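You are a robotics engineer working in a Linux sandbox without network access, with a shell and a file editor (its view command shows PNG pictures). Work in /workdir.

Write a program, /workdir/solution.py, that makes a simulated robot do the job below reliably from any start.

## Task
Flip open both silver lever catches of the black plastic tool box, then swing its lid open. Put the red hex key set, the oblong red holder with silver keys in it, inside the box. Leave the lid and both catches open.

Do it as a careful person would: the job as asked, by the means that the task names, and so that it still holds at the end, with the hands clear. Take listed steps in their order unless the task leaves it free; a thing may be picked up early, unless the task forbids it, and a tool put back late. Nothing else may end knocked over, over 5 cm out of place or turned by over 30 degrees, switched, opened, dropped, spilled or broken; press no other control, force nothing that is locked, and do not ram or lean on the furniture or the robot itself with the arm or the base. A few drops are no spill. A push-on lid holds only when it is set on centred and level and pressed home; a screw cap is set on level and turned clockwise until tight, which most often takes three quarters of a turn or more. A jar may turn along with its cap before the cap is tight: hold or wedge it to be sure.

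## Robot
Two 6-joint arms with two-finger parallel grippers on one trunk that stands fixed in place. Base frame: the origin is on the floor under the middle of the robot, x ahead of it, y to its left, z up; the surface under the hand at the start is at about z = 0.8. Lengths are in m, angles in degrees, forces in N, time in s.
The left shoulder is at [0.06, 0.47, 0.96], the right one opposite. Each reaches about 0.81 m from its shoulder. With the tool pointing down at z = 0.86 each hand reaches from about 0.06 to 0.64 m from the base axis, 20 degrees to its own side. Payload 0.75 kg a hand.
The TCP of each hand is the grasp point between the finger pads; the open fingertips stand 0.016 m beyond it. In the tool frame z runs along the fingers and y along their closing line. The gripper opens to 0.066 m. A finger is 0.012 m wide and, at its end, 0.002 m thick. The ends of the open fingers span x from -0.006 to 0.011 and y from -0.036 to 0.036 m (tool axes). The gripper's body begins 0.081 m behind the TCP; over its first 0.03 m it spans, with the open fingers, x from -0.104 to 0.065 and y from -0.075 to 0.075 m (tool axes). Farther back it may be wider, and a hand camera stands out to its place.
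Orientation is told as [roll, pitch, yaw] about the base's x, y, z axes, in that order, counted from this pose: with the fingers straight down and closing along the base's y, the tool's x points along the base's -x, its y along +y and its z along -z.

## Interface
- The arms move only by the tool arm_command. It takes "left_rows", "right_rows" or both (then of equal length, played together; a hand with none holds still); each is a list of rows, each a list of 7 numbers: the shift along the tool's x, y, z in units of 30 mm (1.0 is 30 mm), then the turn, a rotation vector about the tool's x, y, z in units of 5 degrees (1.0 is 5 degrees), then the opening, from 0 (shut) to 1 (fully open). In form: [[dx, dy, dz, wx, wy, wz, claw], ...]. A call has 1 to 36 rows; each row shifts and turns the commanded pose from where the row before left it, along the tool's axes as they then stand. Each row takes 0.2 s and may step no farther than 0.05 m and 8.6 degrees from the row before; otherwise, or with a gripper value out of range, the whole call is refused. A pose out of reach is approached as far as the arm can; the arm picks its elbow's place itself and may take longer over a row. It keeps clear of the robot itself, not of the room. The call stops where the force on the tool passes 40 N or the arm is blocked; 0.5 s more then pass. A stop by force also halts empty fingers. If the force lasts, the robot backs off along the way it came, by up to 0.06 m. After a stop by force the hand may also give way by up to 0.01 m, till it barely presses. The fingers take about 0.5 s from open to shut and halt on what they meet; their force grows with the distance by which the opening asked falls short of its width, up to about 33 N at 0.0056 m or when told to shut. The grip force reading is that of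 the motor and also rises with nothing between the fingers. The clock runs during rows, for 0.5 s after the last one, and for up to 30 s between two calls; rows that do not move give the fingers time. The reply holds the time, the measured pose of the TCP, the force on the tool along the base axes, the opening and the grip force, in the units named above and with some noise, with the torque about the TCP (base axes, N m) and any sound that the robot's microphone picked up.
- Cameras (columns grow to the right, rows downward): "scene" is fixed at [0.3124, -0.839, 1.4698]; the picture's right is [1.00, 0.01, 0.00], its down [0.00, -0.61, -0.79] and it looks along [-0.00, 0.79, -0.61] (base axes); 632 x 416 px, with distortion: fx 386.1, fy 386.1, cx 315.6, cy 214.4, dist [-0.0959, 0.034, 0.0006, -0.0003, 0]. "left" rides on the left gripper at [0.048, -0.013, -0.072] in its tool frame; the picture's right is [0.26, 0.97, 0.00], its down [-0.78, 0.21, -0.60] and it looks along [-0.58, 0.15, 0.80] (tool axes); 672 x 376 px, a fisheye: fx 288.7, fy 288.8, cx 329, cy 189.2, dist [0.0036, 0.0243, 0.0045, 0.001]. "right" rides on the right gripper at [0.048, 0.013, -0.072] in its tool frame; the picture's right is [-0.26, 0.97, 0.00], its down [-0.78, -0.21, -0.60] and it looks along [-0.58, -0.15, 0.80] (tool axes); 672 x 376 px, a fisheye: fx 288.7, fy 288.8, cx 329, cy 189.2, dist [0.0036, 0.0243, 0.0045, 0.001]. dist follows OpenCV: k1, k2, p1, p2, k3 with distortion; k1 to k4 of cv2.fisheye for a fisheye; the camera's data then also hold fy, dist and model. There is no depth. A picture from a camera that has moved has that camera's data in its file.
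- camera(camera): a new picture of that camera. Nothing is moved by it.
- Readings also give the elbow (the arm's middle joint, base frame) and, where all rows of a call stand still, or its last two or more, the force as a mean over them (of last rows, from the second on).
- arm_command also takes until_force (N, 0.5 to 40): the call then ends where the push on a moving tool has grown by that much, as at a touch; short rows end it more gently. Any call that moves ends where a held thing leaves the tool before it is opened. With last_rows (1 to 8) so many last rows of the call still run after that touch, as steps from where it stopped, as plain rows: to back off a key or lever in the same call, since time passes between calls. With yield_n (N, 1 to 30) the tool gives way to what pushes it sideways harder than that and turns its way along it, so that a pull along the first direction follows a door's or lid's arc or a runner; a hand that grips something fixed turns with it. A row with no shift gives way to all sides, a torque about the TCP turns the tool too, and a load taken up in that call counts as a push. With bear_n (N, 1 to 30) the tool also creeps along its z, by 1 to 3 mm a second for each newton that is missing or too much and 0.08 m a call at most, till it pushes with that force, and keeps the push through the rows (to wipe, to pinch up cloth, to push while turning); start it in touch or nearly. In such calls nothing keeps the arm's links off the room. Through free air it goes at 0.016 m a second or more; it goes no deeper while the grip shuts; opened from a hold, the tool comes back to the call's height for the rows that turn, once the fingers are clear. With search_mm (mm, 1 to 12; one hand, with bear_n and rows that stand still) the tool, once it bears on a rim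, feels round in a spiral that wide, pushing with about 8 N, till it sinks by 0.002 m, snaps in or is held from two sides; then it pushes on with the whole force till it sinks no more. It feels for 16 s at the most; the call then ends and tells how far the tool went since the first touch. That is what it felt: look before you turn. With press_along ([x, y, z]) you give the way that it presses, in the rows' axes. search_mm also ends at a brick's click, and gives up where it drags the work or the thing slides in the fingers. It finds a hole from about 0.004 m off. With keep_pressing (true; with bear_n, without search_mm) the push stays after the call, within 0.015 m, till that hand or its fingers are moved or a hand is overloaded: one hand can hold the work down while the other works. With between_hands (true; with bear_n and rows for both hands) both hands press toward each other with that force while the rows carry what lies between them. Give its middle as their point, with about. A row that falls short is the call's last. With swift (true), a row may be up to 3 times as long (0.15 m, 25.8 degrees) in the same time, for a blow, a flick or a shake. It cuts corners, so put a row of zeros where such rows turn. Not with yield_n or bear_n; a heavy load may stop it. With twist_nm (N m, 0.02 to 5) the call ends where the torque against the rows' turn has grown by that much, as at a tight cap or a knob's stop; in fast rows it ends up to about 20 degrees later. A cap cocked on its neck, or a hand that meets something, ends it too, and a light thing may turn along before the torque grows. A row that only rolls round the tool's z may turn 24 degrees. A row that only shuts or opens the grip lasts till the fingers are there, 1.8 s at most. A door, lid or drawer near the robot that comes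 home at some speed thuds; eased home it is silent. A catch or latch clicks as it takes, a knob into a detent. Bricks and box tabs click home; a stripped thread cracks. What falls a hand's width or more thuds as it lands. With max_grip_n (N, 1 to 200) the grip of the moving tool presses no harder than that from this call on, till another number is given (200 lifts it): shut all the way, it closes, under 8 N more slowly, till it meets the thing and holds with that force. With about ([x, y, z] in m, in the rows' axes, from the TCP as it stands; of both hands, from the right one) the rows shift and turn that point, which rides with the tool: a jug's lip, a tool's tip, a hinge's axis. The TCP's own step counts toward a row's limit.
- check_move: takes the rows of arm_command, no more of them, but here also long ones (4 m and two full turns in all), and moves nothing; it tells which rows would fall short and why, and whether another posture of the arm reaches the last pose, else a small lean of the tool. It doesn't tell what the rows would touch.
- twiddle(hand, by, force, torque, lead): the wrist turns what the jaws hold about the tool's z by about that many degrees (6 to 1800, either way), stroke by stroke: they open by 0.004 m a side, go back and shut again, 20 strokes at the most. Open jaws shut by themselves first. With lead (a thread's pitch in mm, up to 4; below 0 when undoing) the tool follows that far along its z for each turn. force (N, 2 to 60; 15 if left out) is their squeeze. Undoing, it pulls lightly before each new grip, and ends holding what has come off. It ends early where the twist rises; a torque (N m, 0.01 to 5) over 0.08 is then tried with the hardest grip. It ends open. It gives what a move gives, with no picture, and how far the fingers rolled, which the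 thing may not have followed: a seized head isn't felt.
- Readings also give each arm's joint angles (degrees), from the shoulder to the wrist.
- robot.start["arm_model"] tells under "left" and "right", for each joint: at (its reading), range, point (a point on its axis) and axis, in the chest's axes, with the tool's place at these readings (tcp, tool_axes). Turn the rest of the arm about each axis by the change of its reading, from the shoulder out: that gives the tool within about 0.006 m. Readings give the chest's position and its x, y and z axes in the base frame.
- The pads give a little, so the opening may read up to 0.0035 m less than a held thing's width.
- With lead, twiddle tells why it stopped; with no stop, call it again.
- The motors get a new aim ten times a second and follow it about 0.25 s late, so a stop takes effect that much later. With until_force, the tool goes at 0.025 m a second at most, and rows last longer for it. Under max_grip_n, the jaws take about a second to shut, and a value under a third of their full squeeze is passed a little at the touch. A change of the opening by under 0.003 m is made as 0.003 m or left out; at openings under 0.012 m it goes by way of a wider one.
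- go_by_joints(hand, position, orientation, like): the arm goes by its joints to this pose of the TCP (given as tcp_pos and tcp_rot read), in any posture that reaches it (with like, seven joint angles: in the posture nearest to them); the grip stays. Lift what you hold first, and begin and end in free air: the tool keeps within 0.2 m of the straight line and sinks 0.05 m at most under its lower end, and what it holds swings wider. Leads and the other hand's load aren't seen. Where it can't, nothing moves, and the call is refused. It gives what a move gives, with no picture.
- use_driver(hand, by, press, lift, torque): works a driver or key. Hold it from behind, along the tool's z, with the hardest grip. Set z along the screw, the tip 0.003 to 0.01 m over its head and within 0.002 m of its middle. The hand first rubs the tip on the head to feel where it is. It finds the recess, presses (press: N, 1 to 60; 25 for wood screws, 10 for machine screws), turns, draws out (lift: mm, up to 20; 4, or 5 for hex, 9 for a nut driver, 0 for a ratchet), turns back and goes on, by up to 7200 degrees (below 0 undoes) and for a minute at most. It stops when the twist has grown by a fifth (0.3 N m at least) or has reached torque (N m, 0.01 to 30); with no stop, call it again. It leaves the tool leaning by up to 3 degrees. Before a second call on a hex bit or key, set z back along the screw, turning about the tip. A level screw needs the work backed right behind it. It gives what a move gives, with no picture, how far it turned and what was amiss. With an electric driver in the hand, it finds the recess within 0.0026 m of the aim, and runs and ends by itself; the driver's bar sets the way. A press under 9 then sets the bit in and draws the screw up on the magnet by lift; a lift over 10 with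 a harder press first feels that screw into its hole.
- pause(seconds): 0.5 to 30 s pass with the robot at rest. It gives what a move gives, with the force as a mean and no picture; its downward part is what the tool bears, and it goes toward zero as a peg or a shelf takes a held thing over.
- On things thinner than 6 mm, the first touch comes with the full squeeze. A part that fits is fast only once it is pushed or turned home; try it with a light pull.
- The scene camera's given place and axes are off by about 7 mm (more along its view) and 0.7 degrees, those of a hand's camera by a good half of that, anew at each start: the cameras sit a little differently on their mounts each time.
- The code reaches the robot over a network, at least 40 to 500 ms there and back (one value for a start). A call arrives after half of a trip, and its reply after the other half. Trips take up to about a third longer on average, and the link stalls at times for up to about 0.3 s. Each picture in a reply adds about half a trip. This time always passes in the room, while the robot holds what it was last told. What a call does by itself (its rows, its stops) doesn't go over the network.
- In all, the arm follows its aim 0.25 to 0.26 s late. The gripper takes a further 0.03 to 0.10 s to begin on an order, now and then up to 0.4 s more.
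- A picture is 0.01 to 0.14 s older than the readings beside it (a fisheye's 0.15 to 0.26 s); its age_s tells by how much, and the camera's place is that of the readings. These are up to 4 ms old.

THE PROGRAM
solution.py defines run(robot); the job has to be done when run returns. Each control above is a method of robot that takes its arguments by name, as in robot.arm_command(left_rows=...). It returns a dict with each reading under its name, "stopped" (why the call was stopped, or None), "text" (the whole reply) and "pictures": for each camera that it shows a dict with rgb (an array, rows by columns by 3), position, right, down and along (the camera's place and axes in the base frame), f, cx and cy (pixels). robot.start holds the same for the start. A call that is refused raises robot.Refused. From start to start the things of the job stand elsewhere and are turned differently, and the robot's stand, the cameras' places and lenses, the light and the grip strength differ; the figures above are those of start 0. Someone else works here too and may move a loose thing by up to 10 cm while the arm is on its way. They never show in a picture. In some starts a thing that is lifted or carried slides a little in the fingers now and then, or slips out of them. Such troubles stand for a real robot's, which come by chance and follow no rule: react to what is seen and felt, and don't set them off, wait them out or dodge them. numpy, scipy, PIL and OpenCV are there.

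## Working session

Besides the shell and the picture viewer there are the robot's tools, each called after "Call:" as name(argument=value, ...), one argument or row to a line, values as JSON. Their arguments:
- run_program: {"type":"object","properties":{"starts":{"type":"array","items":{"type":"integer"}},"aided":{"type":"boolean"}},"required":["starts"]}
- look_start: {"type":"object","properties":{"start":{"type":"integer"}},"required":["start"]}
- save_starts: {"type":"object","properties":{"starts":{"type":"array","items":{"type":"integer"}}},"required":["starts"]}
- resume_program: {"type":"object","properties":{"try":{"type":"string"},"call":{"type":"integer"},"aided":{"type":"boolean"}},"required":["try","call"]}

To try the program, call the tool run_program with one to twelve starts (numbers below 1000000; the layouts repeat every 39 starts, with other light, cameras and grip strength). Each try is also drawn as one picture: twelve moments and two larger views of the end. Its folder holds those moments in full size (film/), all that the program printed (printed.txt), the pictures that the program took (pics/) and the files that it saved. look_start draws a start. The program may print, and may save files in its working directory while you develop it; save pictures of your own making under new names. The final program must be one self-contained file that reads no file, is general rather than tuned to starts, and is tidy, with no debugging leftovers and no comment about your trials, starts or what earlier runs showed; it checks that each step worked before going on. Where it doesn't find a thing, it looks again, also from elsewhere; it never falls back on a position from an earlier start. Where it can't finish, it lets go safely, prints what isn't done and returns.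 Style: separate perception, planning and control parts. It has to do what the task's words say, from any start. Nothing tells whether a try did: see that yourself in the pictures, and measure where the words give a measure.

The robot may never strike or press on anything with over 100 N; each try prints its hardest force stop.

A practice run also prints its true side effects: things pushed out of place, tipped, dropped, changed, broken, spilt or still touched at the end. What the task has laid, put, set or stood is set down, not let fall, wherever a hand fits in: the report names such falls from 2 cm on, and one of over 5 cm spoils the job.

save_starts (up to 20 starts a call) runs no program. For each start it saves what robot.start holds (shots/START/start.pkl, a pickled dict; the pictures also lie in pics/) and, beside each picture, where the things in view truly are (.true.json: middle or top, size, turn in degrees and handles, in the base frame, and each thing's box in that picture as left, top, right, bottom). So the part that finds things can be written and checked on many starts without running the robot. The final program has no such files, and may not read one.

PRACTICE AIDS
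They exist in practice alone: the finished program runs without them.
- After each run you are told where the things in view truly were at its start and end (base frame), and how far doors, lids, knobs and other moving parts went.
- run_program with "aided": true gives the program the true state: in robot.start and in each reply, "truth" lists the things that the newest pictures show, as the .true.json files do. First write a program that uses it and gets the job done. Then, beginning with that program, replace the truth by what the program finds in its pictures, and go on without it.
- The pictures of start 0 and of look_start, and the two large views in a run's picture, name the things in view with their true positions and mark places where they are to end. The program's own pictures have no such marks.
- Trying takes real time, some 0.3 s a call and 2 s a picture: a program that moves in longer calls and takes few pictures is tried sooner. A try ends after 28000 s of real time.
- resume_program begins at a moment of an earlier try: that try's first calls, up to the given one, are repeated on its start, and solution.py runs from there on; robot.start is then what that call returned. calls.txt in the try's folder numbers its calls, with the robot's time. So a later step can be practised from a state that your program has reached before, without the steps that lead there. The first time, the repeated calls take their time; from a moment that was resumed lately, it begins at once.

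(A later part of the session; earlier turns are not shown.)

```bash
cd /workdir; cat src/c_box.py src/f_ctl.py dev/dbg.py dev/e5.py dev/lib.py dev/p.sh
```

```text
# ======================================================================================
# Perception: the box
# ======================================================================================

def lid_pose(degrees):
    return Pose.about(HINGE, turn(Y, degrees))


def catch_pose(degrees):
    return Pose.about(CATCH_PIVOT, turn(-Y, degrees))


class BoxModel:
    """The box's edges, with its lid and catches at the given angles."""

    def __init__(self, lid=0.0, right=0.0, left=0.0):
        self.solids, self.rows = [], []
        shut = lid < 1
        self._add_body(shut)
        self._add_lid(lid_pose(lid), shut)
        for name, angle in (("right", right), ("left", left)):
            self._add_catch(name, catch_pose(angle), angle < 1)
        (self.points, self.tangents, self.faces, self.others,
         self.rim_looks, self.crease_looks, self.parts) = (np.concatenate(column) for column in zip(*self.rows))

    def _edge(self, part, pose, start, end, face, other, count, rim_look, crease_look):
        """An edge between two faces; it looks one way with one of them in sight, another way with both."""
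        directions = [pose.R @ vector for vector in (unit(np.subtract(end, start)), face, other)]
        self.rows.append([pose(spaced(start, end, count))]
                         + [np.array([value] * count) for value in (*directions, rim_look, crease_look, part)])

    def _ring(self, part, pose, z, face, rim_look, crease_look):
        d, l = HALF_DEPTH, HALF_LENGTH
        for s in (-1, 1):
            self._edge(part, pose, [s * d, -l, z], [s * d, l, z], face, s * X, 40, rim_look, crease_look)
            self._edge(part, pose, [-d, s * l, z], [d, s * l, z], face, s * Y, 16, rim_look, crease_look)

    def _shell(self, part, pose, low, high):
        self.solids.append((pose, [-HALF_DEPTH, -HALF_LENGTH, low], [HALF_DEPTH, HALF_LENGTH, high]))
        for s, t in grid((-1, 1), (-1, 1)):
            x, y = s * HALF_DEPTH, t * HALF_LENGTH
            self._edge(part, pose, [x, y, low], [x, y, high], s * X, t * Y, round((high - low) / 0.008),
                       BRIGHTENS, CHANGES)

    def _add_body(self, shut):
        self._shell("body", IDENTITY, 0.0, RIM_Z)
        self._ring("body", IDENTITY, 0.0, -Z, BRIGHTENS, CHANGES)
        if shut:
            self._edge("body", IDENTITY, [-HALF_DEPTH, -HALF_LENGTH, RIM_Z], [-HALF_DEPTH, HALF_LENGTH, RIM_Z],
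                       -X, -X, 40, DARK_LINE, DARK_LINE)
        else:
            self._ring("body", IDENTITY, RIM_Z, Z, BRIGHTENS, CHANGES)

    def _add_lid(self, pose, shut):
        self._shell("lid", pose, RIM_Z, TOP_Z)
        self._ring("lid", pose, TOP_Z, Z, BRIGHTENS, DARKENS if shut else CHANGES)
        if not shut:
            self._ring("lid", pose, RIM_Z, -Z, BRIGHTENS, CHANGES)
        w = LIP_HALF_WIDTH
        self.solids.append((pose, [LIP_X, -w, LIP_Z[0]], [-HALF_DEPTH, w, LIP_Z[1]]))
        for z, face in zip(LIP_Z, (-Z, Z)):
            self._edge("lip", pose, [LIP_X, -w, z], [LIP_X, w, z], face, -X, 8, CHANGES, CHANGES)
        for s in (-1, 1):
            self._edge("lip", pose, [LIP_X, s * w, LIP_Z[0]], [LIP_X, s * w, LIP_Z[1]], -X, s * Y, 2, CHANGES, CHANGES)

    def _add_catch(self, name, pose, shut):
        x, (low, high) = CATCH_X, CATCH_Z
        y0, y1 = CATCH_Y[name] - CATCH_HALF_WIDTH, CATCH_Y[name] + CATCH_HALF_WIDTH
        self.solids += [(pose, [x, y0, low], [x + 0.002, y1, high]), (pose, [x, y0, high - 0.003], [x + 0.012, y1, high])]
        look = DARKENS if shut else CHANGES
        self._edge(name, pose, [x, y0, low], [x, y1, low], -X, -Z, 8, look, look)
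        self._edge(name, pose, [x, y0, high], [x, y1, high], -X, Z, 8, CHANGES, CHANGES)
        for y, side in ((y0, -Y), (y1, Y)):
            self._edge(name, pose, [x, y, low], [x, y, high], -X, side, 12, look, look)
            if not shut:
                self._edge(name, pose, [x + 0.002, y, low], [x + 0.002, y, high], X, X, 12, look, look)

    def outline(self, eye, parts=None):
        """The edges that can be seen from eye, of all parts or of the named ones."""
        sight = self.points - eye
        face_seen, other_seen = ((unit(sight) * normal).sum(1) < -0.03 for normal in (self.faces, self.others))
        keep = face_seen | other_seen
        if parts is not None:
            keep &= np.isin(self.parts, parts)
        for pose, low, high in self.solids:
            origin, rays = pose.inverse()(eye), sight @ pose.R + 1e-12
            a, b = (np.add(low, 3e-4) - origin) / rays, (np.add(high, -3e-4) - origin) / rays
            enter, leave = np.minimum(a, b).max(1), np.maximum(a, b).min(1)
            keep &= (enter > leave) | (enter > 1) | (leave < 0)
        outward = np.where(face_seen[:, None], self.others, self.faces)
        looks = np.where(face_seen & other_seen, self.crease_looks, self.rim_looks)
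        return Outline(self.points, self.tangents, outward, looks).where(keep)


box_model = functools.lru_cache(maxsize=256)(BoxModel)


def box_candidates(view, count=6):
    """Places on the bench, catches toward the robot, where a dark block of the box's size stands out."""
    cell = 0.005
    axis = np.arange(-0.6, 0.6, cell)
    cells = np.stack(np.meshgrid(axis, axis, [0.0], indexing="ij"), -1)[:, :, 0]
    halves = (round(HALF_DEPTH / cell), round(HALF_LENGTH / cell))
    blurred = cv2.GaussianBlur(view.shade, (0, 0), 1.2)
    found = []
    for yaw in range(-60, 61, 5):
        frame = Pose.upright(0.45, 0.0, BENCH_Z, yaw)
        sides = []
        for z in (0.0, TOP_Z):
            pixels = view.pixels(frame(cells + z * Z))
            flat, seen = sample(blurred, pixels), view.sees(pixels)
            for across in (0, 1):
                ahead, behind = (np.roll(flat, k, across) for k in (-2, 2))
                step = np.tanh((ahead - behind) / 0.5) * np.roll(seen, -2, across) * np.roll(seen, 2, across)
                length = 2 * halves[1 - across] + 1
                step = cv2.blur(step.astype(np.float32), (1, length) if across else (length, 1))
                sides += [s * np.roll(step, -s * halves[across], across) for s in (-1, 1)]
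        score = np.sqrt(np.maximum(sides[:4], sides[4:]).clip(0) + 0.05).sum(0)
        score *= abs(frame(cells)[..., 0] - 0.48) < 0.28
        for i, j in np.argwhere((score == cv2.dilate(score, np.ones((15, 15)))) & (score > 0.8 * score.max())):
            found.append((score[i, j], Pose(frame(cells[i, j]), frame.R)))
    chosen = []
    for _, pose in sorted(found, key=lambda item: -item[0]):
        if all(np.linalg.norm(pose.p - other.p) > 0.025 or abs(pose.yaw - other.yaw) > 12 for other in chosen):
            chosen.append(pose)
        if len(chosen) == count:
            break
    return chosen


def fit_box(view, model, box, centre, degrees, metres):
    """The camera's pose in the frame of the box, which stands at about the pose box.

    The view's pose may be off by so many degrees, turned about the point centre, and so many metres.
    """
    view, centre = view.seen_from(box), box.inverse()(centre)
    span = np.radians(degrees) * np.linspace(-2, 2, 9)
    shifts = metres * np.vstack([np.zeros(3), np.eye(3), -np.eye(3)])
    changes = np.array([np.r_[rotation, shift] for rotation in grid(span, span, span) for shift in shifts])
    outline = model.outline(view.pose.p)
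    outline = outline.where(np.arange(len(outline.points)) % 2 == 0)
    starts = [np.zeros(6), *rough_changes(view, outline, changes, centre, 4)]
    fits = [fit_camera(view, model.outline, start, centre, pose_doubt(degrees, metres)) for start in starts]
    return max(fits, key=lambda fit: fit.support * fit.quality)


def search_box(view, model, degrees):
    """Find the box anywhere in a view whose axes may be off by so many degrees: its pose and the fit."""
    results = []
    for box in box_candidates(view):
        fit = fit_box(view, model, box, view.pose.p, degrees, 0.012)
        results.append((view.pose @ fit.pose.inverse(), fit))
    return max(results, key=lambda result: result[1].support * result[1].quality)


# ======================================================================================
# Control: hands
# ======================================================================================

class Rig:
    """The robot with its latest readings."""

    def __init__(self, robot):
        self.robot = robot
        self.readings = dict(robot.start)
        self.hands = {name: Hand(self, name) for name in ("right", "left")}

    def command(self, **arguments):
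        reply = self.robot.arm_command(**arguments)
        self.readings.update(reply)
        return reply

    def view(self, camera):
        return View.of(self.robot.camera(camera=camera)["pictures"][camera])


class Hand:
    """One arm. Its poses are true ones: the readings with the last measured error taken out."""

    def __init__(self, rig, name):
        self.rig, self.name = rig, name
        self.side = 1 if name == "left" else -1
        self.aim = self.reading
        self.opening = min(1.0, self.gap / FULL_GAP)
        self.given_mount = self.reading.inverse() @ View.of(rig.robot.start["pictures"][name]).pose
        self.mount = self.given_mount
        self.error = IDENTITY

    @property
    def target(self):
        """The true pose that the arm was last told to take."""
        return self._to_true(self.aim)

    def _read(self, key):
        return self.rig.readings[f"{self.name}_{key}"]

    @property
    def reading(self):
        return Pose(np.array(self._read("tcp_pos"), float), tool_axes(*self._read("tcp_rot")))

    @property
    def gap(self):
        return float(self._read("finger_gap"))

    @property
    def force(self):
        return np.array(self._read("contact_force"), float)

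    @property
    def pose(self):
        return self._to_true(self.reading)

    @property
    def lag(self):
        """How far the soft arm rests short of what it was told."""
        return self.aim.p - self.reading.p

    def _to_true(self, read):
        return Pose(read.p + self.error.p, self.error.R @ read.R)

    def _to_read(self, true):
        return Pose(true.p - self.error.p, self.error.R.T @ true.R)

    def view(self):
        """A new picture, with the camera's true pose as far as it is known."""
        view = self.rig.view(self.name)
        read = view.pose @ self.given_mount.inverse()
        self.seen_at = read
        return replace(view, pose=self._to_true(read) @ self.mount, clear=clear_of_fingers(view, self.mount, self.gap))

    def correct(self, motion):
        """Take in that the hand, at the last picture, truly stood moved by this much."""
        true = motion @ self._to_true(self.seen_at)
        self.error = Pose(true.p - self.seen_at.p, true.R @ self.seen_at.R.T)

    def follow(self, poses, opening=None, step=0.03, rest=0, **options):
        """Go through the poses in rows of at most step; False if the robot stopped on the way."""
        if opening is not None:
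            self.opening = float(opening)
        rows = []
        for goal in map(self._to_read, poses):
            shift, spin = goal.p - self.aim.p, to_rotvec(self.aim.R.T @ goal.R)
            count = max(1, int(np.ceil(max(np.linalg.norm(shift) / step, np.degrees(np.linalg.norm(spin)) / 7))))
            for k in range(count):
                axes = self.aim.R @ from_rotvec(spin * k / count)
                rows.append([*(axes.T @ shift / count / 0.03).tolist(), *(np.degrees(spin) / count / 5).tolist()])
            self.aim = goal
        rows = [row + [self.opening] for row in rows + [[0.0] * 6] * rest]
        for first in range(0, len(rows), 36):
            reply = self.rig.command(**{f"{self.name}_rows": rows[first:first + 36]}, **options)
            if reply["stopped"]:
                self.aim = self.reading
                return False
        return True

    def settle(self, goal, tolerance=0.002, tries=4):
        """Creep up to the goal, aiming beyond it by what the arm lags."""
        for _ in range(tries):
            miss = goal.p - self.pose.p
            if np.linalg.norm(miss) < tolerance:
                return True
            if not self.follow([goal.shifted(np.clip(self.lag, -0.02, 0.02))], step=0.012, rest=1):
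                return False
        return np.linalg.norm(goal.p - self.pose.p) < tolerance

    def set_fingers(self, opening, force=200):
        self.follow([], opening, rest=3, max_grip_n=force)


import pickle as _pk
_LOG=[]
def _rpy(R): return Rotation.from_matrix(R@np.diag([-1.,1,-1])).as_euler('xyz',degrees=True).round(1)
def mm(v): return (np.asarray(v)*1000).round(1).tolist()
def tr(r):
    return {x['name']:x for x in r.get('truth',[])}
def state(r):
    T=tr(r);s=''
    for k,n in(('right tool box catch','R'),('left tool box catch','L'),('tool box lid','lid')):
        if k in T: s+=f" {n}={T[k]['now']}"
    for k,n in(('tool box','box'),('hex key set','hex')):
        if k in T: s+=f" {n}={[round(1000*v) for v in T[k]['centre']]},{T[k]['yaw']:.0f}"
    return s
_cmd=Rig.command
def _command(self,**a):
    r=_cmd(self,**a)
    for h in('right','left'):
        if h+'_rows' in a:
            extra=[l for l in r['text'].split('\n') if not l.startswith(('chest','time','stopped')) and not any(k in l.split(':')[0] for k in('tcp_','_force','mean force','torque','finger_','joint','elbow'))]
            print(f"  [{r['time']} {h[0]} n={len(a[h+'_rows'])}] p={mm(r[h+'_tcp_pos'])} lag={mm(self.hands[h].aim.p-r[h+'_tcp_pos'])} F={r[h+'_contact_force']} g={r[h+'_finger_gap']}/{r[h+'_finger_force']}",(r['stopped'] or '')[:110],*[e[:160] for e in extra],state(r))
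    return r
Rig.command=_command

import builtins as _b
def print(*a): _b.print(' '.join(map(str,a)).replace(', ',','))
def at_tip(point,R): return Pose(np.asarray(point)-R@FINGERTIP,R)
def calib(hand):
    views=[View.of(hand.rig.robot.start['pictures'][hand.name])]
    hand.follow([Pose(np.array([0.33,hand.side*0.36,1.10]),tool_axes(0,0,0)),Pose(np.array([0.36,hand.side*.36,1.02]),tool_axes(0,20,0))],1,rest=2);views.append(hand.view())
    f=fit_mount(views,hand.given_mount);hand.mount=f.pose;print('mount',hand.name,mm(f.pose.p-hand.given_mount.p),round(f.quality,2))
class J: pass
def look(j,hand,deg=2,m=0.008,tag='',first=False):
    v=hand.view();f=fit_box(v,box_model(**j.state),j.box,hand.pose.p,deg,m)
    if not first:
        app=v.pose@f.pose.inverse();tcp=app.inverse()(hand.pose.p);R=turn(Z,app.yaw);p=hand.pose.p-R@tcp
        j.box=Pose(np.r_[p[:2],j.box.p[2]],R)
    hand.correct(j.box@f.pose@v.pose.inverse())
    print('look',tag,round(f.quality,2),round(f.support),'box',mm(j.box.p),round(j.box.yaw,1),'err',mm(hand.error.p),np.degrees(to_rotvec(hand.error.R)).round(1),'tip',mm(j.box.inverse()(hand.pose(FINGERTIP))),_rpy(hand.pose.R))
def home(hand): return Pose(np.array([.33,hand.side*.25,1.05]),tool_axes(0,0,0))
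def prep(robot):
    j=J();j.rig=rig=Rig(robot);j.state={}
    for h in rig.hands.values(): calib(h)
    b=tr(robot.start)['tool box']['centre'];j.box=Pose.upright(b[0],b[1],.8,0)
    for h in rig.hands.values():
        h.follow([j.box@Pose(np.array([-.10,h.side*.09,.27]),tool_axes(0,5,0))],rest=2);look(j,h,3,.008,'first',True);h.follow([home(h)])
    return j
def hold(j,name):
    hand=j.rig.hands[name];s=hand.side
    z=unit(np.array([.30,-s*.52,-.80]));y=unit(np.cross(z,Y));R=np.stack([np.cross(y,z),y,z],1)
    if R[1,0]*s>0: R=R*[-1,-1,1]
    g=Pose(np.array([0,s*.02,.144])+.002*z,R)
    hand.follow([j.box@g.shifted(-.10*z+[0,0,.03]),j.box@g.shifted(-.05*z)],1,rest=2);look(j,hand,2.5,.008,'hold')
    hand.settle(j.box@g,.003);hand.set_fingers(0)
    p0=hand.pose.p;trail=[hand.target]
    for k in range(7):
        drift=(hand.pose.p-p0)*[1,1,0]
        hand.follow([hand.target.shifted(-drift+[0,0,-.009])],step=.005);trail.append(hand.target)
        if hand.force[2]>22: break
    return trail
def unhold(j,name,trail):
    hand=j.rig.hands[name];hand.follow(trail[::-1],step=.01,rest=1);hand.set_fingers(1)
    hand.follow([hand.pose.shifted(-.08*hand.pose.R[:,2]+[0,0,.02]),home(hand)])
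def catch(j,name):
    rig=j.rig;hand=rig.hands[name];y=CATCH_Y[name];other='left' if name=='right' else 'right'
    trail=hold(j,other)
    g=at_tip([-.0705,y,.075],tool_axes(0,-20,0))
    hand.follow([j.box@g.shifted([-.06,hand.side*.08,.07]),j.box@g.shifted([-.035,0,.04])],1,rest=2);look(j,hand,2.5,.01,'far')
    hand.follow([(j.box@g.shifted([-.008,0,.012])).shifted(hand.lag)],step=.012,rest=2);look(j,hand,1.5,.005,'near')
    hand.settle(j.box@g,.0015);look(j,hand,1,.003,'at')
    hand.settle(j.box@g,.0015);rig.view('scene')
    hand.set_fingers(0)
    start=hand.pose;arm=j.box.inverse()(start(FINGERTIP))*[0,0,1]+[-.075,0,.004]-CATCH_PIVOT;lead=.012;last=0
    for k in range(30):
        now=arm+j.box.R.T@(hand.pose.p-start.p);ang=np.degrees(np.arctan2(-now[0],now[2])-np.arctan2(-arm[0],arm[2]))
        if ang-last<4: lead+=.004
        print('   ang',round(ang),'r',mm(np.hypot(now[0],now[2])),'lead',mm(lead),'other',mm(rig.readings[other+'_tcp_pos']),rig.readings[other+'_contact_force'])
        if (ang>70 and ang-last<1.5) or lead>.055: break
        last=ang;r=turn(-Y,ang)@arm;t=unit(np.cross(-Y,turn(-Y,ang+10)@arm))
        if not hand.follow([start.shifted(j.box.R@(r-arm+lead*t))],step=.006): break
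    hand.follow([Pose(hand.pose.p,start.R)],step=.01)
    hand.set_fingers(1)
    hand.follow([hand.pose.shifted([-.02,0,.06])],rest=2);j.state[name]=80;look(j,hand,1.5,.008,'after')
    hand.follow([hand.pose.shifted([0,hand.side*.1,.03]),home(hand)])
    unhold(j,other,trail)
def run(robot):
    j=prep(robot)
    for name in('right','left'): catch(j,name)
import glob,json,pickle,cv2,numpy as np,time
exec(''.join(open(f).read() for f in sorted(glob.glob('/workdir/src/[a-e]_*.py'))),globals())
def start(s): return pickle.load(open(f'/workdir/shots/{s}/start.pkl','rb'))
def truth(s):
    t={}
    for c in ['left','right','scene']:
        for x in json.load(open(f'/workdir/shots/{s}/pics/000_{c}.true.json'))['things']: t[x['name']]=x
    return t
def loadpic(f):
    d=json.load(open(f[:-4]+'.json'));d['rgb']=cv2.imread(f)[...,::-1].copy();return d
def paint(view,outline=None,sc=1,g=.6,im=None):
    if im is None:
        im=(255*(view.rgb[...,::-1]/255.)**g).astype('uint8');im[view.clear<.5]//=2
        im=cv2.resize(im,None,fx=sc,fy=sc,interpolation=cv2.INTER_CUBIC)
    if outline is not None:
        o=outline.visible_in(view)
        for u,s in zip(view.pixels(o.points),o.looks): cv2.circle(im,np.int32(((u+.5)*sc-.5)*16),16,{1:(0,255,0),-1:(0,0,255),0:(255,255,0),2:(0,255,255)}[s],-1,cv2.LINE_AA,4)
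    return im
def sheet(ims,cols,f,sc=1):
    h=max(i.shape[0] for i in ims);w=max(i.shape[1] for i in ims);out=np.zeros((h*((len(ims)+cols-1)//cols),w*cols,3),'uint8')
    for k,i in enumerate(ims): out[k//cols*h:][:i.shape[0],k%cols*w:k%cols*w+i.shape[1]]=i
    cv2.imwrite(f,cv2.resize(out,None,fx=sc,fy=sc,interpolation=cv2.INTER_AREA))
def label(im,t): cv2.putText(im,t,(5,18),0,.6,(0,255,255),2);return im
#!/bin/bash
# p.sh run from to
sed 's/ hex=.*//; s/ lid=-0.0//; s/\.\([0-9]\)\([],]\)/\2/g' /workdir/runs/$1*/printed.txt | sed -n "${2:-1},${3:-999}p" | cut -c1-${4:-170}
```

```bash
cd /workdir; dev/p.sh 007 1 200 190; ls runs/007_start0/pics; cat shots/0/pics/000_scene.true.json
```

```text
  [3.1 r n=12] p=[357,-361,1020] lag=[2,1,-0] F=[-15,-2,-6] g=0.066/0.0   R=0.0 L=0.0 box=[450,-50,837],-90
mount right [-7,-2,8] 0.79
  [6.1 l n=10] p=[358,361,1022] lag=[1,-1,-2] F=[-10,2,-4] g=0.066/0.0   R=0.0 L=0.0 box=[450,-50,837],-90
mount left [-5,-2,2] 0.75
  [9.2 r n=10] p=[350,-142,1072] lag=[-0,2,-2] F=[-14,-16,-12] g=0.066/0.1   R=0.0 L=0.0 box=[450,-50,837],-90
look first 0.49 126 box [450,-50,800] 0.0 err [-7,6,5] [ 2.6  0.6 -1] tip [-111,-85,262] [ 2.8  5.6 -1]
  [11.1 r n=4] p=[338,-252,1041] lag=[-1,-3,3] F=[11,10,5] g=0.066/0.1   R=0.0 L=0.0 box=[450,-50,837],-90
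  [14.1 l n=13] p=[350,50,1066] lag=[-0,-10,3] F=[2,-2,3] g=0.066/0.0  left hand out of reach,approached as far as the arm can: row 11 (row 11: the arm is stretched; short by 0.01 m and 0.0 
look first 0.45 114 box [450,-50,800] 0.0 err [-6,-4,6] [-0.2 -1.6  0] tip [-109,95,256] [0.5 3.6 0]
  [17.0 l n=8] p=[338,261,1034] lag=[-2,-7,9] F=[11,-8,5] g=0.066/0.1   R=0.0 L=0.0 box=[450,-50,837],-90
  [21.2 l n=18] p=[443,10,974] lag=[-1,-11,2] F=[0,-0,5] g=0.066/0.2   R=0.0 L=0.0 box=[450,-50,837],-90
look hold 0.59 41 box [449,-53,800] 0.5 err [-6,-4,1] [-0.1 -0.6  0] tip [-7,49,163] [-22.4  28.8  78]
  [23.5 l n=6] p=[453,-27,936] lag=[1,-13,6] F=[-11,15,0] g=0.066/0.1   R=0.0 L=0.0 box=[450,-50,837],-90
  [24.6 l n=2] p=[456,-32,942] lag=[1,-11,5] F=[-13,16,-3] g=0.066/0.1   R=0.0 L=0.0 box=[450,-50,837],-90
  [26.4 l n=3] p=[455,-33,940] lag=[2,-10,7] F=[-11,12,-0] g=0.0128/32.6   R=0.0 L=0.0 box=[455,-50,837],-90
  [27.4 l n=2] p=[456,-34,940] lag=[0,-9,-1] F=[6,-5,9] g=0.013/32.8   R=0.0 L=0.0 box=[456,-51,837],-90
  [28.5 l n=2] p=[457,-34,939] lag=[-1,-8,-9] F=[8,-10,14] g=0.0132/32.8   R=0.0 L=0.0 box=[457,-51,837],-90
  [29.5 l n=2] p=[458,-34,939] lag=[-4,-6,-18] F=[7,-7,18] g=0.0132/32.9   R=0.0 L=0.0 box=[457,-51,837],-90
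  [30.6 l n=2] p=[458,-34,938] lag=[-6,-5,-27] F=[8,-9,21] g=0.0136/33.2   R=0.0 L=0.0 box=[457,-51,837],-90
  [31.6 l n=2] p=[458,-34,938] lag=[-9,-4,-35] F=[14,-14,23] g=0.0136/33.1   R=0.0 L=0.0 box=[457,-51,837],-90
  [34.1 r n=9] p=[348,-159,926] lag=[0,4,-0] F=[-7,-14,-1] g=0.066/0.1   R=0.0 L=0.0 box=[457,-51,837],-90
look far 0.72 127 box [456,-47,800] 0.9 err [-7,6,1] [ 3.2  1.7 -1] tip [-114,-104,111] [  0.8 -18.9   0]
  [36.4 r n=6] p=[382,-147,901] lag=[2,1,-0] F=[-9,-11,1] g=0.066/0.0   R=0.0 L=0.0 box=[457,-51,837],-90
look near 0.7 98 box [456,-47,800] 1.1 err [-7,6,0] [ 3.2  1.4 -1] tip [-80,-92,86] [ -0.3 -20.1   0]
  [38.1 r n=3] p=[392,-149,891] lag=[2,1,-1] F=[-10,-10,2] g=0.066/0.0   R=0.0 L=0.0 box=[457,-51,837],-90
look at 0.63 83 box [455,-47,800] 1.1 err [-7,6,0] [ 3.4  1.8 -1] tip [-69,-94,75] [  0.1 -19.4   1. ]
  [39.5 r n=2] p=[392,-149,891] lag=[1,0,-2] F=[-7,-9,0] g=0.066/0.1   R=0.0 L=0.0 box=[457,-51,837],-90
  [40.6 r n=2] p=[392,-148,891] lag=[-0,-0,-3] F=[-1,-0,3] g=0.066/0.2   R=0.0 L=0.0 box=[457,-51,837],-90
  [41.6 r n=2] p=[392,-149,890] lag=[-1,-0,-3] F=[5,7,4] g=0.066/0.2   R=0.0 L=0.0 box=[457,-51,837],-90
  [43.3 r n=3] p=[392,-149,889] lag=[-1,-1,-2] F=[5,7,5] g=0.0356/33.2   R=0.0 L=0.0 box=[457,-51,837],-90
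   ang 0 r 37.8 lead 16.0 other [457,-34,938] [8,-8,20]
  [44.6 r n=3] p=[388,-150,889] lag=[-10,0,-5] F=[18,11,5] g=0.0358/33.2   R=0.9 L=0.0 box=[454,-52,837],-90
   ang 6 r 38.7 lead 16.0 other [455,-35,936] [4,-4,20]
  [45.4 r n=1] p=[386,-149,889] lag=[-12,-0,-8] F=[18,13,7] g=0.0358/32.6   R=1.8 L=0.0 box=[453,-52,837],-91
   ang 8 r 39.1 lead 20.0 other [454,-35,936] [4,-3,20]
  [46.3 r n=1] p=[379,-150,887] lag=[-10,-0,-9] F=[13,12,9] g=0.0356/33.7   R=11.4 L=0.0 box=[453,-52,837],-91
   ang 18 r 40.2 lead 20.0 other [454,-35,936] [4,-5,19]
  [47.3 r n=2] p=[376,-149,885] lag=[-10,-0,-13] F=[10,8,13] g=0.0356/33.3   R=17.1 L=0.0 box=[453,-52,837],-91
   ang 24 r 40.9 lead 20.0 other [454,-35,936] [4,-6,18]
  [48.2 r n=1] p=[371,-149,882] lag=[-7,-0,-13] F=[6,5,14] g=0.0352/31.0   R=25.8 L=0.0 box=[453,-52,837],-91
   ang 31 r 41.1 lead 20.0 other [454,-35,936] [5,-4,18]
  [49.0 r n=1] p=[368,-149,880] lag=[-6,-0,-15] F=[3,1,17] g=0.0352/31.8   R=31.6 L=0.0 box=[453,-52,837],-91
   ang 37 r 41.4 lead 20.0 other [454,-35,936] [4,-4,18]
  [49.9 r n=1] p=[366,-149,875] lag=[-4,-0,-14] F=[-1,-1,16] g=0.0356/32.7   R=38.9 L=0.0 box=[453,-52,837],-91
   ang 44 r 40.9 lead 20.0 other [454,-35,936] [4,-5,18]
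  [50.7 r n=1] p=[362,-149,869] lag=[-2,-0,-14] F=[-2,-2,16] g=0.0356/33.7   R=49.1 L=0.0 box=[453,-52,837],-91
   ang 54 r 40.8 lead 20.0 other [455,-35,936] [4,-3,19]
  [51.8 r n=2] p=[361,-148,859] lag=[-0,-1,-11] F=[-4,-1,15] g=0.0358/32.6   R=64.3 L=0.0 box=[453,-51,837],-90
   ang 67 r 39.5 lead 20.0 other [455,-34,935] [1,0,16]
  [52.8 r n=2] p=[361,-148,850] lag=[1,-1,-11] F=[-5,0,18] g=0.0352/31.8   R=80.0 L=0.0 box=[454,-51,837],-90
   ang 81 r 38.4 lead 20.0 other [456,-33,935] [1,0,17]
  [53.9 r n=2] p=[364,-147,849] lag=[2,-3,-17] F=[-17,-13,24] g=0.0356/32.7   R=80.0 L=0.0 box=[456,-49,837],-90
   ang 84 r 35.5 lead 24.0 other [458,-31,934] [2,2,17]
  [54.7 r n=1] p=[366,-146,846] lag=[2,-3,-20] F=[-17,-15,26] g=0.0356/32.2   R=80.0 L=0.0 box=[456,-48,837],-90
   ang 89 r 34.1 lead 24.0 other [458,-31,934] [2,1,17]
  [55.6 r n=1] p=[368,-146,842] lag=[3,-3,-19] F=[-21,-17,24] g=0.0356/32.8   R=80.0 L=0.0 box=[456,-48,837],-90
   ang 96 r 33.1 lead 24.0 other [459,-31,934] [2,1,17]
  [57.0 r n=1] p=[372,-145,832] lag=[2,-4,-12] F=[-15,-12,16] g=0.032/28.3   R=80.0 L=0.0 box=[457,-47,837],-90
   ang 115 r 34.1 lead 24.0 other [459,-30,934] [3,0,16]
  [58.9 r n=3] p=[380,-144,823] lag=[6,-5,-9] F=[-20,-16,15] g=0.0304/30.9   R=80.0 L=0.0 box=[459,-46,837],-89
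   ang 135 r 35.3 lead 24.0 other [462,-28,933] [3,0,16]
  [60.2 r n=3] p=[391,-143,819] lag=[9,-6,-7] F=[-25,-16,13] g=0.0298/28.5   R=80.0 L=0.0 box=[465,-42,837],-87
   ang 154 r 34.3 lead 24.0 other [467,-24,933] [7,2,16]
  [61.4 r n=3] p=[398,-142,818] lag=[16,-7,-3] F=[-31,-19,12] g=0.0296/28.7   R=79.7 L=0.0 box=[469,-38,837],-85
   ang 166 r 34.6 lead 24.0 other [471,-21,932] [10,2,17]
  [62.5 r n=2] p=[401,-142,818] lag=[20,-7,0] F=[7,7,2] g=0.0298/28.5 stopped in row 2 (right hand): the force on the tool passed its limit at 40 N (the readings are from after the stops so 
  [63.3 r n=1] p=[400,-140,818] lag=[1,-1,-0] F=[5,5,0] g=0.0296/28.4  stops so far: 1,the hardest at 40 N  R=79.8 L=0.0 box=[471,-37,837],-86
  [64.8 r n=3] p=[400,-139,818] lag=[1,-2,-0] F=[7,10,1] g=0.0656/0.0  stops so far: 1,the hardest at 40 N  R=79.8 L=0.0 box=[471,-37,837],-86
  [66.4 r n=5] p=[380,-140,869] lag=[0,0,9] F=[8,10,-6] g=0.0656/0.0  stops so far: 1,the hardest at 40 N  R=79.8 L=0.0 box=[471,-37,837],-86
look after 0.2 25 box [466,-45,800] 1.9 err [-7,6,3] [ 3.2  3.4 -1] tip [-94,-85,57] [ -0.3 -17.9   0]
  [69.5 r n=10] p=[335,-257,1037] lag=[1,0,9] F=[-1,0,-9] g=0.0656/0.2  stops so far: 1,the hardest at 40 N  R=79.8 L=0.0 box=[471,-37,837],-86
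  [71.5 l n=7] p=[475,-20,959] lag=[-18,-22,-11] F=[-14,15,-12] g=0.0096/33.0  stops so far: 1,the hardest at 40 N  R=79.9 L=-0.0 lid=0.4 box=[499,-34,865],-86
  [73.2 l n=3] p=[477,-22,965] lag=[-20,-20,-17] F=[3,-3,-3] g=0.0658/0.0  stops so far: 1,the hardest at 40 N  R=80.0 L=0.0 box=[510,-33,838],-86
  [77.4 l n=18] p=[341,271,1058] lag=[-5,-16,-9] F=[11,-7,2] g=0.0658/0.1  stops so far: 1,the hardest at 40 N  R=80.0 L=0.0 box=[510,-33,838],-86
  [81.7 r n=18] p=[460,-99,987] lag=[0,2,-8] F=[3,1,6] g=0.0656/0.1  stops so far: 1,the hardest at 40 N  R=80.0 L=0.0 box=[510,-33,838],-86
look hold 0.2 18 box [461,-38,800] 3.1 err [-7,6,14] [ 1.2  0.6 -1] tip [-6,-44,191] [ 26.8  27.2 -74]
  [84.1 r n=7] p=[467,-63,921] lag=[3,2,-2] F=[-14,-12,1] g=0.0656/0.1  stops so far: 1,the hardest at 40 N  R=80.0 L=0.0 box=[514,-32,839],-87
  [85.2 r n=2] p=[469,-60,926] lag=[4,0,-0] F=[-16,-13,-1] g=0.0656/0.1  stops so far: 1,the hardest at 40 N  R=80.0 L=0.0 box=[516,-31,838],-87
  [86.8 r n=3] p=[469,-60,927] lag=[4,-0,-1] F=[-7,-6,0] g=0.0/25.8  stops so far: 1,the hardest at 40 N  R=80.0 L=0.0 box=[516,-31,838],-87
  [87.8 r n=2] p=[471,-58,923] lag=[2,-1,-6] F=[-0,-0,6] g=0.0/25.8  stops so far: 1,the hardest at 40 N  R=80.0 L=0.0 box=[516,-31,838],-87
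  [88.9 r n=2] p=[471,-58,918] lag=[0,-3,-10] F=[7,6,10] g=0.0/25.7  stops so far: 1,the hardest at 40 N  R=80.0 L=0.0 box=[516,-31,838],-87
  [89.9 r n=2] p=[471,-57,917] lag=[-1,-5,-19] F=[11,9,13] g=0.0/25.9  stops so far: 1,the hardest at 40 N  R=80.0 L=0.0 box=[517,-31,839],-88
  [91.0 r n=2] p=[470,-57,917] lag=[-3,-8,-28] F=[11,10,17] g=0.0/25.4  stops so far: 1,the hardest at 40 N  R=80.0 L=0.0 box=[517,-31,839],-88
  [92.0 r n=2] p=[470,-57,917] lag=[-4,-11,-37] F=[9,9,22] g=0.0/26.0  stops so far: 1,the hardest at 40 N  R=80.0 L=0.0 box=[517,-31,839],-88
  [94.9 l n=11] p=[374,72,955] lag=[-19,-16,-25] F=[-7,14,-3] g=0.0658/0.1  stops so far: 1,the hardest at 40 N  R=80.0 L=0.0 box=[517,-31,839],-88
look far 0.18 29 box [466,-57,800] 2.6 err [-6,-4,1] [-0.7  5.   0] tip [-91,127,140] [ -3.9 -16.9   7]
  [97.7 l n=8] p=[390,37,906] lag=[-22,-14,-29] F=[-8,13,1] g=0.0658/0.0  stops so far: 1,the hardest at 40 N  R=80.0 L=0.0 box=[517,-31,839],-88
look near 0.11 16 box [473,-52,800] 4.9 err [-6,-4,0] [-1.3  5.3  0] tip [-78,91,90] [ -3.7 -22.1   7]
  [99.3 l n=3] p=[399,38,901] lag=[-21,-12,-30] F=[-9,16,-1] g=0.0658/0.2  stops so far: 1,the hardest at 40 N  R=80.0 L=0.0 box=[517,-31,839],-88
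  [100.4 l n=2] p=[400,40,899] lag=[-21,-11,-28] F=[3,-7,3] g=0.0658/0.0  stops so far: 1,the hardest at 40 N  R=80.0 L=0.0 box=[517,-31,839],-88
  [101.4 l n=2] p=[400,40,899] lag=[-21,-10,-28] F=[1,-5,3] g=0.0658/0.0  stops so far: 1,the hardest at 40 N  R=80.0 L=0.0 box=[517,-31,839],-88
  [102.5 l n=2] p=[400,41,897] lag=[-21,-11,-27] F=[4,-8,2] g=0.0658/0.1  stops so far: 1,the hardest at 40 N  R=80.0 L=0.0 box=[517,-31,839],-88
look at 0.11 14 box [476,-52,800] 4.7 err [-6,-4,0] [-1.5  5.5  0] tip [-72,95,82] [ -3.3 -21.9   9]
  [103.9 l n=2] p=[403,41,899] lag=[-20,-12,-29] F=[-9,13,-1] g=0.0658/0.0  stops so far: 1,the hardest at 40 N  R=80.0 L=0.0 box=[517,-31,839],-88
  [105.0 l n=2] p=[403,41,900] lag=[-21,-13,-29] F=[-8,15,-1] g=0.0658/0.1  stops so far: 1,the hardest at 40 N  R=80.0 L=0.0 box=[517,-31,839],-88
  [106.0 l n=2] p=[404,39,900] lag=[-21,-12,-30] F=[-9,15,-1] g=0.0658/0.2  stops so far: 1,the hardest at 40 N  R=80.0 L=0.0 box=[517,-31,839],-88
  [107.0 l n=2] p=[404,39,900] lag=[-21,-11,-30] F=[-0,1,2] g=0.0658/0.0  stops so far: 1,the hardest at 40 N  R=80.0 L=0.0 box=[517,-31,839],-88
  [108.9 l n=3] p=[404,40,900] lag=[-22,-12,-29] F=[2,-4,3] g=0.0/25.7  stops so far: 1,the hardest at 40 N  R=80.0 L=0.0 box=[517,-31,839],-88
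   ang 0 r 48.5 lead 16.0 other [470,-57,917] [3,5,20]
  [110.6 l n=5] p=[408,53,907] lag=[-18,-14,-12] F=[9,-17,-2] g=0.0/25.7  stops so far: 1,the hardest at 40 N  R=80.0 L=0.0 box=[517,-32,839],-88
   ang -6 r 54.6 lead 20.0 other [470,-57,917] [2,4,19]
  [111.4 l n=1] p=[408,53,907] lag=[-18,-14,-11] F=[5,-10,-3] g=0.0/25.8  stops so far: 1,the hardest at 40 N  R=80.0 L=0.0 box=[517,-32,839],-88
   ang -6 r 54.8 lead 24.0 other [470,-57,917] [3,6,19]
  [112.2 l n=1] p=[407,54,907] lag=[-20,-15,-12] F=[11,-18,-1] g=0.0/25.5  stops so far: 1,the hardest at 40 N  R=80.0 L=0.0 box=[517,-32,839],-88
   ang -5 r 55.4 lead 28.0 other [470,-57,917] [2,3,19]
  [113.1 l n=1] p=[402,53,905] lag=[-20,-15,-11] F=[10,-17,-1] g=0.0/26.3  stops so far: 1,the hardest at 40 N  R=80.0 L=0.0 box=[517,-32,839],-88
   ang 0 r 53.6 lead 28.0 other [470,-57,917] [1,4,19]
  [114.0 l n=1] p=[399,53,903] lag=[-21,-15,-12] F=[9,-17,-1] g=0.0/25.7  stops so far: 1,the hardest at 40 N  R=80.0 L=0.0 box=[517,-32,839],-88
   ang 4 r 52.0 lead 32.0 other [470,-57,917] [2,4,19]
  [115.0 l n=2] p=[393,51,900] lag=[-20,-14,-13] F=[10,-17,-3] g=0.0/25.7  stops so far: 1,the hardest at 40 N  R=80.0 L=0.0 box=[517,-32,839],-88
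   ang 12 r 51.2 lead 32.0 other [469,-57,917] [2,4,18]
  [116.2 l n=2] p=[389,50,895] lag=[-21,-13,-14] F=[7,-15,-2] g=0.0/26.1  stops so far: 1,the hardest at 40 N  R=80.0 L=0.0 box=[517,-32,839],-88
   ang 18 r 48.8 lead 32.0 other [469,-58,917] [1,3,19]
  [117.0 l n=1] p=[387,50,893] lag=[-22,-13,-17] F=[7,-14,-0] g=0.0/25.9  stops so far: 1,the hardest at 40 N  R=80.0 L=0.0 box=[517,-32,839],-88
   ang 21 r 47.8 lead 36.0 other [469,-58,917] [1,4,19]
  [118.0 l n=2] p=[383,48,891] lag=[-23,-11,-21] F=[6,-10,1] g=0.0/26.2  stops so far: 1,the hardest at 40 N  R=80.0 L=0.0 box=[517,-32,839],-88
   ang 26 r 48.1 lead 36.0 other [469,-58,917] [1,3,19]
  [118.9 l n=1] p=[382,48,888] lag=[-22,-12,-22] F=[3,-7,0] g=0.0/26.0  stops so far: 1,the hardest at 40 N  R=80.0 L=0.0 box=[517,-32,839],-88
   ang 30 r 46.9 lead 40.0 other [469,-58,917] [2,3,19]
  [120.0 l n=2] p=[379,46,886] lag=[-23,-10,-26] F=[3,-6,4] g=0.0/25.6  stops so far: 1,the hardest at 40 N  R=80.0 L=0.0 box=[517,-32,839],-88
   ang 34 r 46.9 lead 40.0 other [469,-58,917] [1,2,19]
  [120.8 l n=1] p=[380,45,886] lag=[-24,-9,-31] F=[0,-2,5] g=0.0/25.3  stops so far: 1,the hardest at 40 N  R=80.0 L=0.0 box=[517,-32,839],-88
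   ang 34 r 46.9 lead 44.0 other [469,-58,917] [1,3,18]
  [121.6 l n=1] p=[377,45,884] lag=[-24,-9,-31] F=[2,-2,4] g=0.0/25.4  stops so far: 1,the hardest at 40 N  R=80.0 L=0.0 box=[517,-32,839],-88
   ang 38 r 47.0 lead 48.0 other [469,-58,917] [0,3,19]
  [122.7 l n=2] p=[376,44,876] lag=[-24,-9,-31] F=[0,-3,5] g=0.0/26.6  stops so far: 1,the hardest at 40 N  R=80.0 L=0.0 box=[517,-32,839],-88
   ang 47 r 43.3 lead 48.0 other [469,-58,917] [1,3,19]
  [123.8 l n=2] p=[376,43,867] lag=[-23,-7,-31] F=[0,-3,5] g=0.0/25.7  stops so far: 1,the hardest at 40 N  R=80.0 L=0.0 box=[517,-32,839],-88
   ang 58 r 38.8 lead 48.0 other [469,-58,917] [0,3,19]
  [125.0 l n=3] p=[380,44,854] lag=[-22,-8,-30] F=[-2,2,4] g=0.0/25.8  stops so far: 1,the hardest at 40 N  R=80.0 L=0.0 box=[517,-32,839],-88
   ang 77 r 31.8 lead 48.0 other [469,-58,917] [0,4,18]
  [126.4 l n=4] p=[393,46,836] lag=[-23,-9,-29] F=[-8,12,3] g=0.0/25.5  stops so far: 1,the hardest at 40 N  R=80.0 L=0.0 box=[517,-32,839],-88
   ang 121 r 24.6 lead 48.0 other [469,-58,917] [1,2,18]
  [128.7 l n=8] p=[436,51,821] lag=[-24,-10,-30] F=[-9,13,4] g=0.0/26.3  stops so far: 1,the hardest at 40 N  R=80.0 L=0.0 box=[517,-32,839],-88
   ang -151 r 40.1 lead 52.0 other [469,-58,917] [1,2,19]
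  [132.5 l n=16] p=[484,57,870] lag=[-7,-11,-17] F=[-15,12,-4] g=0.0/25.1  stops so far: 1,the hardest at 40 N  R=80.0 L=-0.0 box=[544,-56,840],-104
   ang -85 r 75.5 lead 52.0 other [483,-70,917] [7,-2,16]
  [135.6 l n=12] p=[458,60,924] lag=[-20,-18,-12] F=[13,-17,-1] g=0.0/26.4  stops so far: 1,the hardest at 40 N  R=80.0 L=0.0 box=[544,-56,840],-104
   ang -43 r 86.2 lead 52.0 other [483,-70,917] [6,-2,17]
  [137.8 l n=8] p=[412,53,927] lag=[-20,-14,-13] F=[10,-16,-2] g=0.0/25.3  stops so far: 1,the hardest at 40 N  R=80.0 L=0.0 box=[544,-56,840],-104
   ang -10 r 75.1 lead 52.0 other [483,-70,917] [5,-1,18]
  [139.9 l n=7] p=[383,50,905] lag=[-21,-14,-13] F=[8,-16,-1] g=0.0/25.8  stops so far: 1,the hardest at 40 N  R=80.0 L=0.0 box=[544,-56,840],-104
   ang 19 r 60.6 lead 52.0 other [483,-70,917] [5,-3,17]
  [141.7 l n=6] p=[372,45,893] lag=[-23,-10,-30] F=[3,-4,4] g=0.0/25.5  stops so far: 1,the hardest at 40 N  R=80.0 L=0.0 box=[544,-56,840],-104
   ang 35 r 57.2 lead 52.0 other [483,-70,917] [6,-1,18]
  [143.2 l n=4] p=[372,44,877] lag=[-23,-8,-32] F=[1,-2,6] g=0.0/25.3  stops so far: 1,the hardest at 40 N  R=80.0 L=0.0 box=[544,-56,840],-104
   ang 49 r 47.0 lead 52.0 other [483,-70,917] [6,-2,18]
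  [144.4 l n=3] p=[376,42,861] lag=[-23,-7,-31] F=[0,-1,5] g=0.0/25.7  stops so far: 1,the hardest at 40 N  R=80.0 L=0.0 box=[544,-56,840],-104
   ang 66 r 37.5 lead 52.0 other [483,-70,917] [6,-2,18]
  [145.9 l n=4] p=[385,46,842] lag=[-23,-10,-29] F=[-6,12,4] g=0.0/25.7  stops so far: 1,the hardest at 40 N  R=80.0 L=0.0 box=[544,-56,840],-104
   ang 101 r 28.5 lead 52.0 other [483,-70,917] [6,-3,17]
  [147.9 l n=7] p=[416,48,820] lag=[-23,-9,-29] F=[-8,13,3] g=0.0/25.7  stops so far: 1,the hardest at 40 N  R=80.0 L=0.0 box=[544,-56,840],-104
   ang -181 r 32.3 lead 56.0 other [483,-70,917] [6,-2,18]
  [149.4 l n=4] p=[436,62,829] lag=[-19,-14,-9] F=[-0,1,-8] g=0.0/25.9  stops so far: 1,the hardest at 40 N  R=80.0 L=0.0 box=[544,-56,840],-104
  [151.0 l n=3] p=[437,62,832] lag=[-20,-14,-12] F=[5,-7,-6] g=0.066/0.1  stops so far: 1,the hardest at 40 N  R=80.0 L=0.0 box=[544,-56,840],-104
  [152.7 l n=5] p=[435,76,905] lag=[-18,-14,-12] F=[9,-13,-4] g=0.066/0.1  stops so far: 1,the hardest at 40 N  R=80.0 L=0.0 box=[544,-56,840],-104
look after 0.15 8 box [474,-48,800] 5.4 err [-6,-4,-4] [-0.7  6.5  0] tip [-29,123,84] [ -6.9 -23.9  16]
  [156.0 l n=11] p=[337,271,1058] lag=[-1,-17,-4] F=[1,0,-6] g=0.066/0.1  stops so far: 1,the hardest at 40 N  R=80.0 L=0.0 box=[544,-56,840],-104
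  [158.0 r n=7] p=[471,-62,921] lag=[2,2,3] F=[-11,-10,-3] g=0.0/25.2  stops so far: 1,the hardest at 40 N  R=80.0 L=0.0 box=[537,-53,839],-104
  [159.7 r n=3] p=[472,-62,923] lag=[1,1,2] F=[-10,-9,-2] g=0.0656/0.0  stops so far: 1,the hardest at 40 N  R=80.0 L=0.0 box=[537,-53,839],-104
  [163.7 r n=17] p=[339,-255,1029] lag=[-1,-0,5] F=[13,8,3] g=0.0656/0.0  stops so far: 1,the hardest at 40 N  R=80.0 L=0.0 box=[537,-53,839],-104
000_left.json
000_left.png
000_right.json
000_right.png
000_scene.json
000_scene.png
002_right.json
002_right.png
005_left.json
005_left.png
007_right.json
007_right.png
011_left.json
011_left.png
015_left.json
015_left.png
027_right.json
027_right.png
029_right.json
029_right.png
032_right.json
032_right.png
036_scene.json
036_scene.png
063_right.json
063_right.png
071_right.json
071_right.png
083_left.json
083_left.png
086_left.json
086_left.png
092_left.json
092_left.png
098_scene.json
098_scene.png
136_left.json
136_left.png
{"time_s": 0.0, "things": [{"name": "left tool box catch", "centre": [0.378, 0.045, 0.865], "handles": [[0.38, 0.045, 0.885]], "moves": "turns", "axis": [0.0, -1.0, 0.0], "pivot": [0.383, 0.045, 0.841], "now": 0.0, "shut_open": [0.0, 80.0], "box": [340, 181, 346, 203]}, {"name": "right tool box catch", "centre": [0.378, -0.145, 0.865], "handles": [[0.38, -0.145, 0.885]], "moves": "turns", "axis": [0.0, -1.0, 0.0], "pivot": [0.383, -0.145, 0.841], "now": 0.0, "shut_open": [0.0, 80.0], "box": [343, 224, 350, 249]}, {"name": "tool box lid", "centre": [0.448, -0.05, 0.9], "handles": [[0.38, -0.05, 0.876]], "moves": "turns", "axis": [0.0, 1.0, 0.0], "pivot": [0.514, -0.05, 0.87], "now": -0.0, "shut_open": [0.0, 105.0], "box": [342, 163, 409, 256]}, {"name": "hex key set", "centre": [0.427, -0.404, 0.814], "size": [0.105, 0.036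, 0.028], "yaw": 84.0, "tilt": 0, "foot_top_z": [0.8, 0.828], "box": [365, 315, 386, 370]}, {"name": "tool box", "centre": [0.45, -0.05, 0.837], "size": [0.34, 0.137, 0.074], "yaw": -90.0, "tilt": 0, "foot_top_z": [0.8, 0.874], "box": [343, 176, 407, 277]}, {"name": "shop rag", "centre": [0.625, 0.452, 0.801], "corners": [[0.729, 0.407, 0.801], [0.72, 0.506, 0.801], [0.521, 0.494, 0.801], [0.528, 0.395, 0.801]], "top_z": 0.808, "own_corners": [[0.521, 0.494, 0.801], [0.522, 0.494, 0.803], [0.721, 0.503, 0.802], [0.72, 0.506, 0.801]], "lies_open": 0.52, "box": [374, 137, 433, 152]}]}
```

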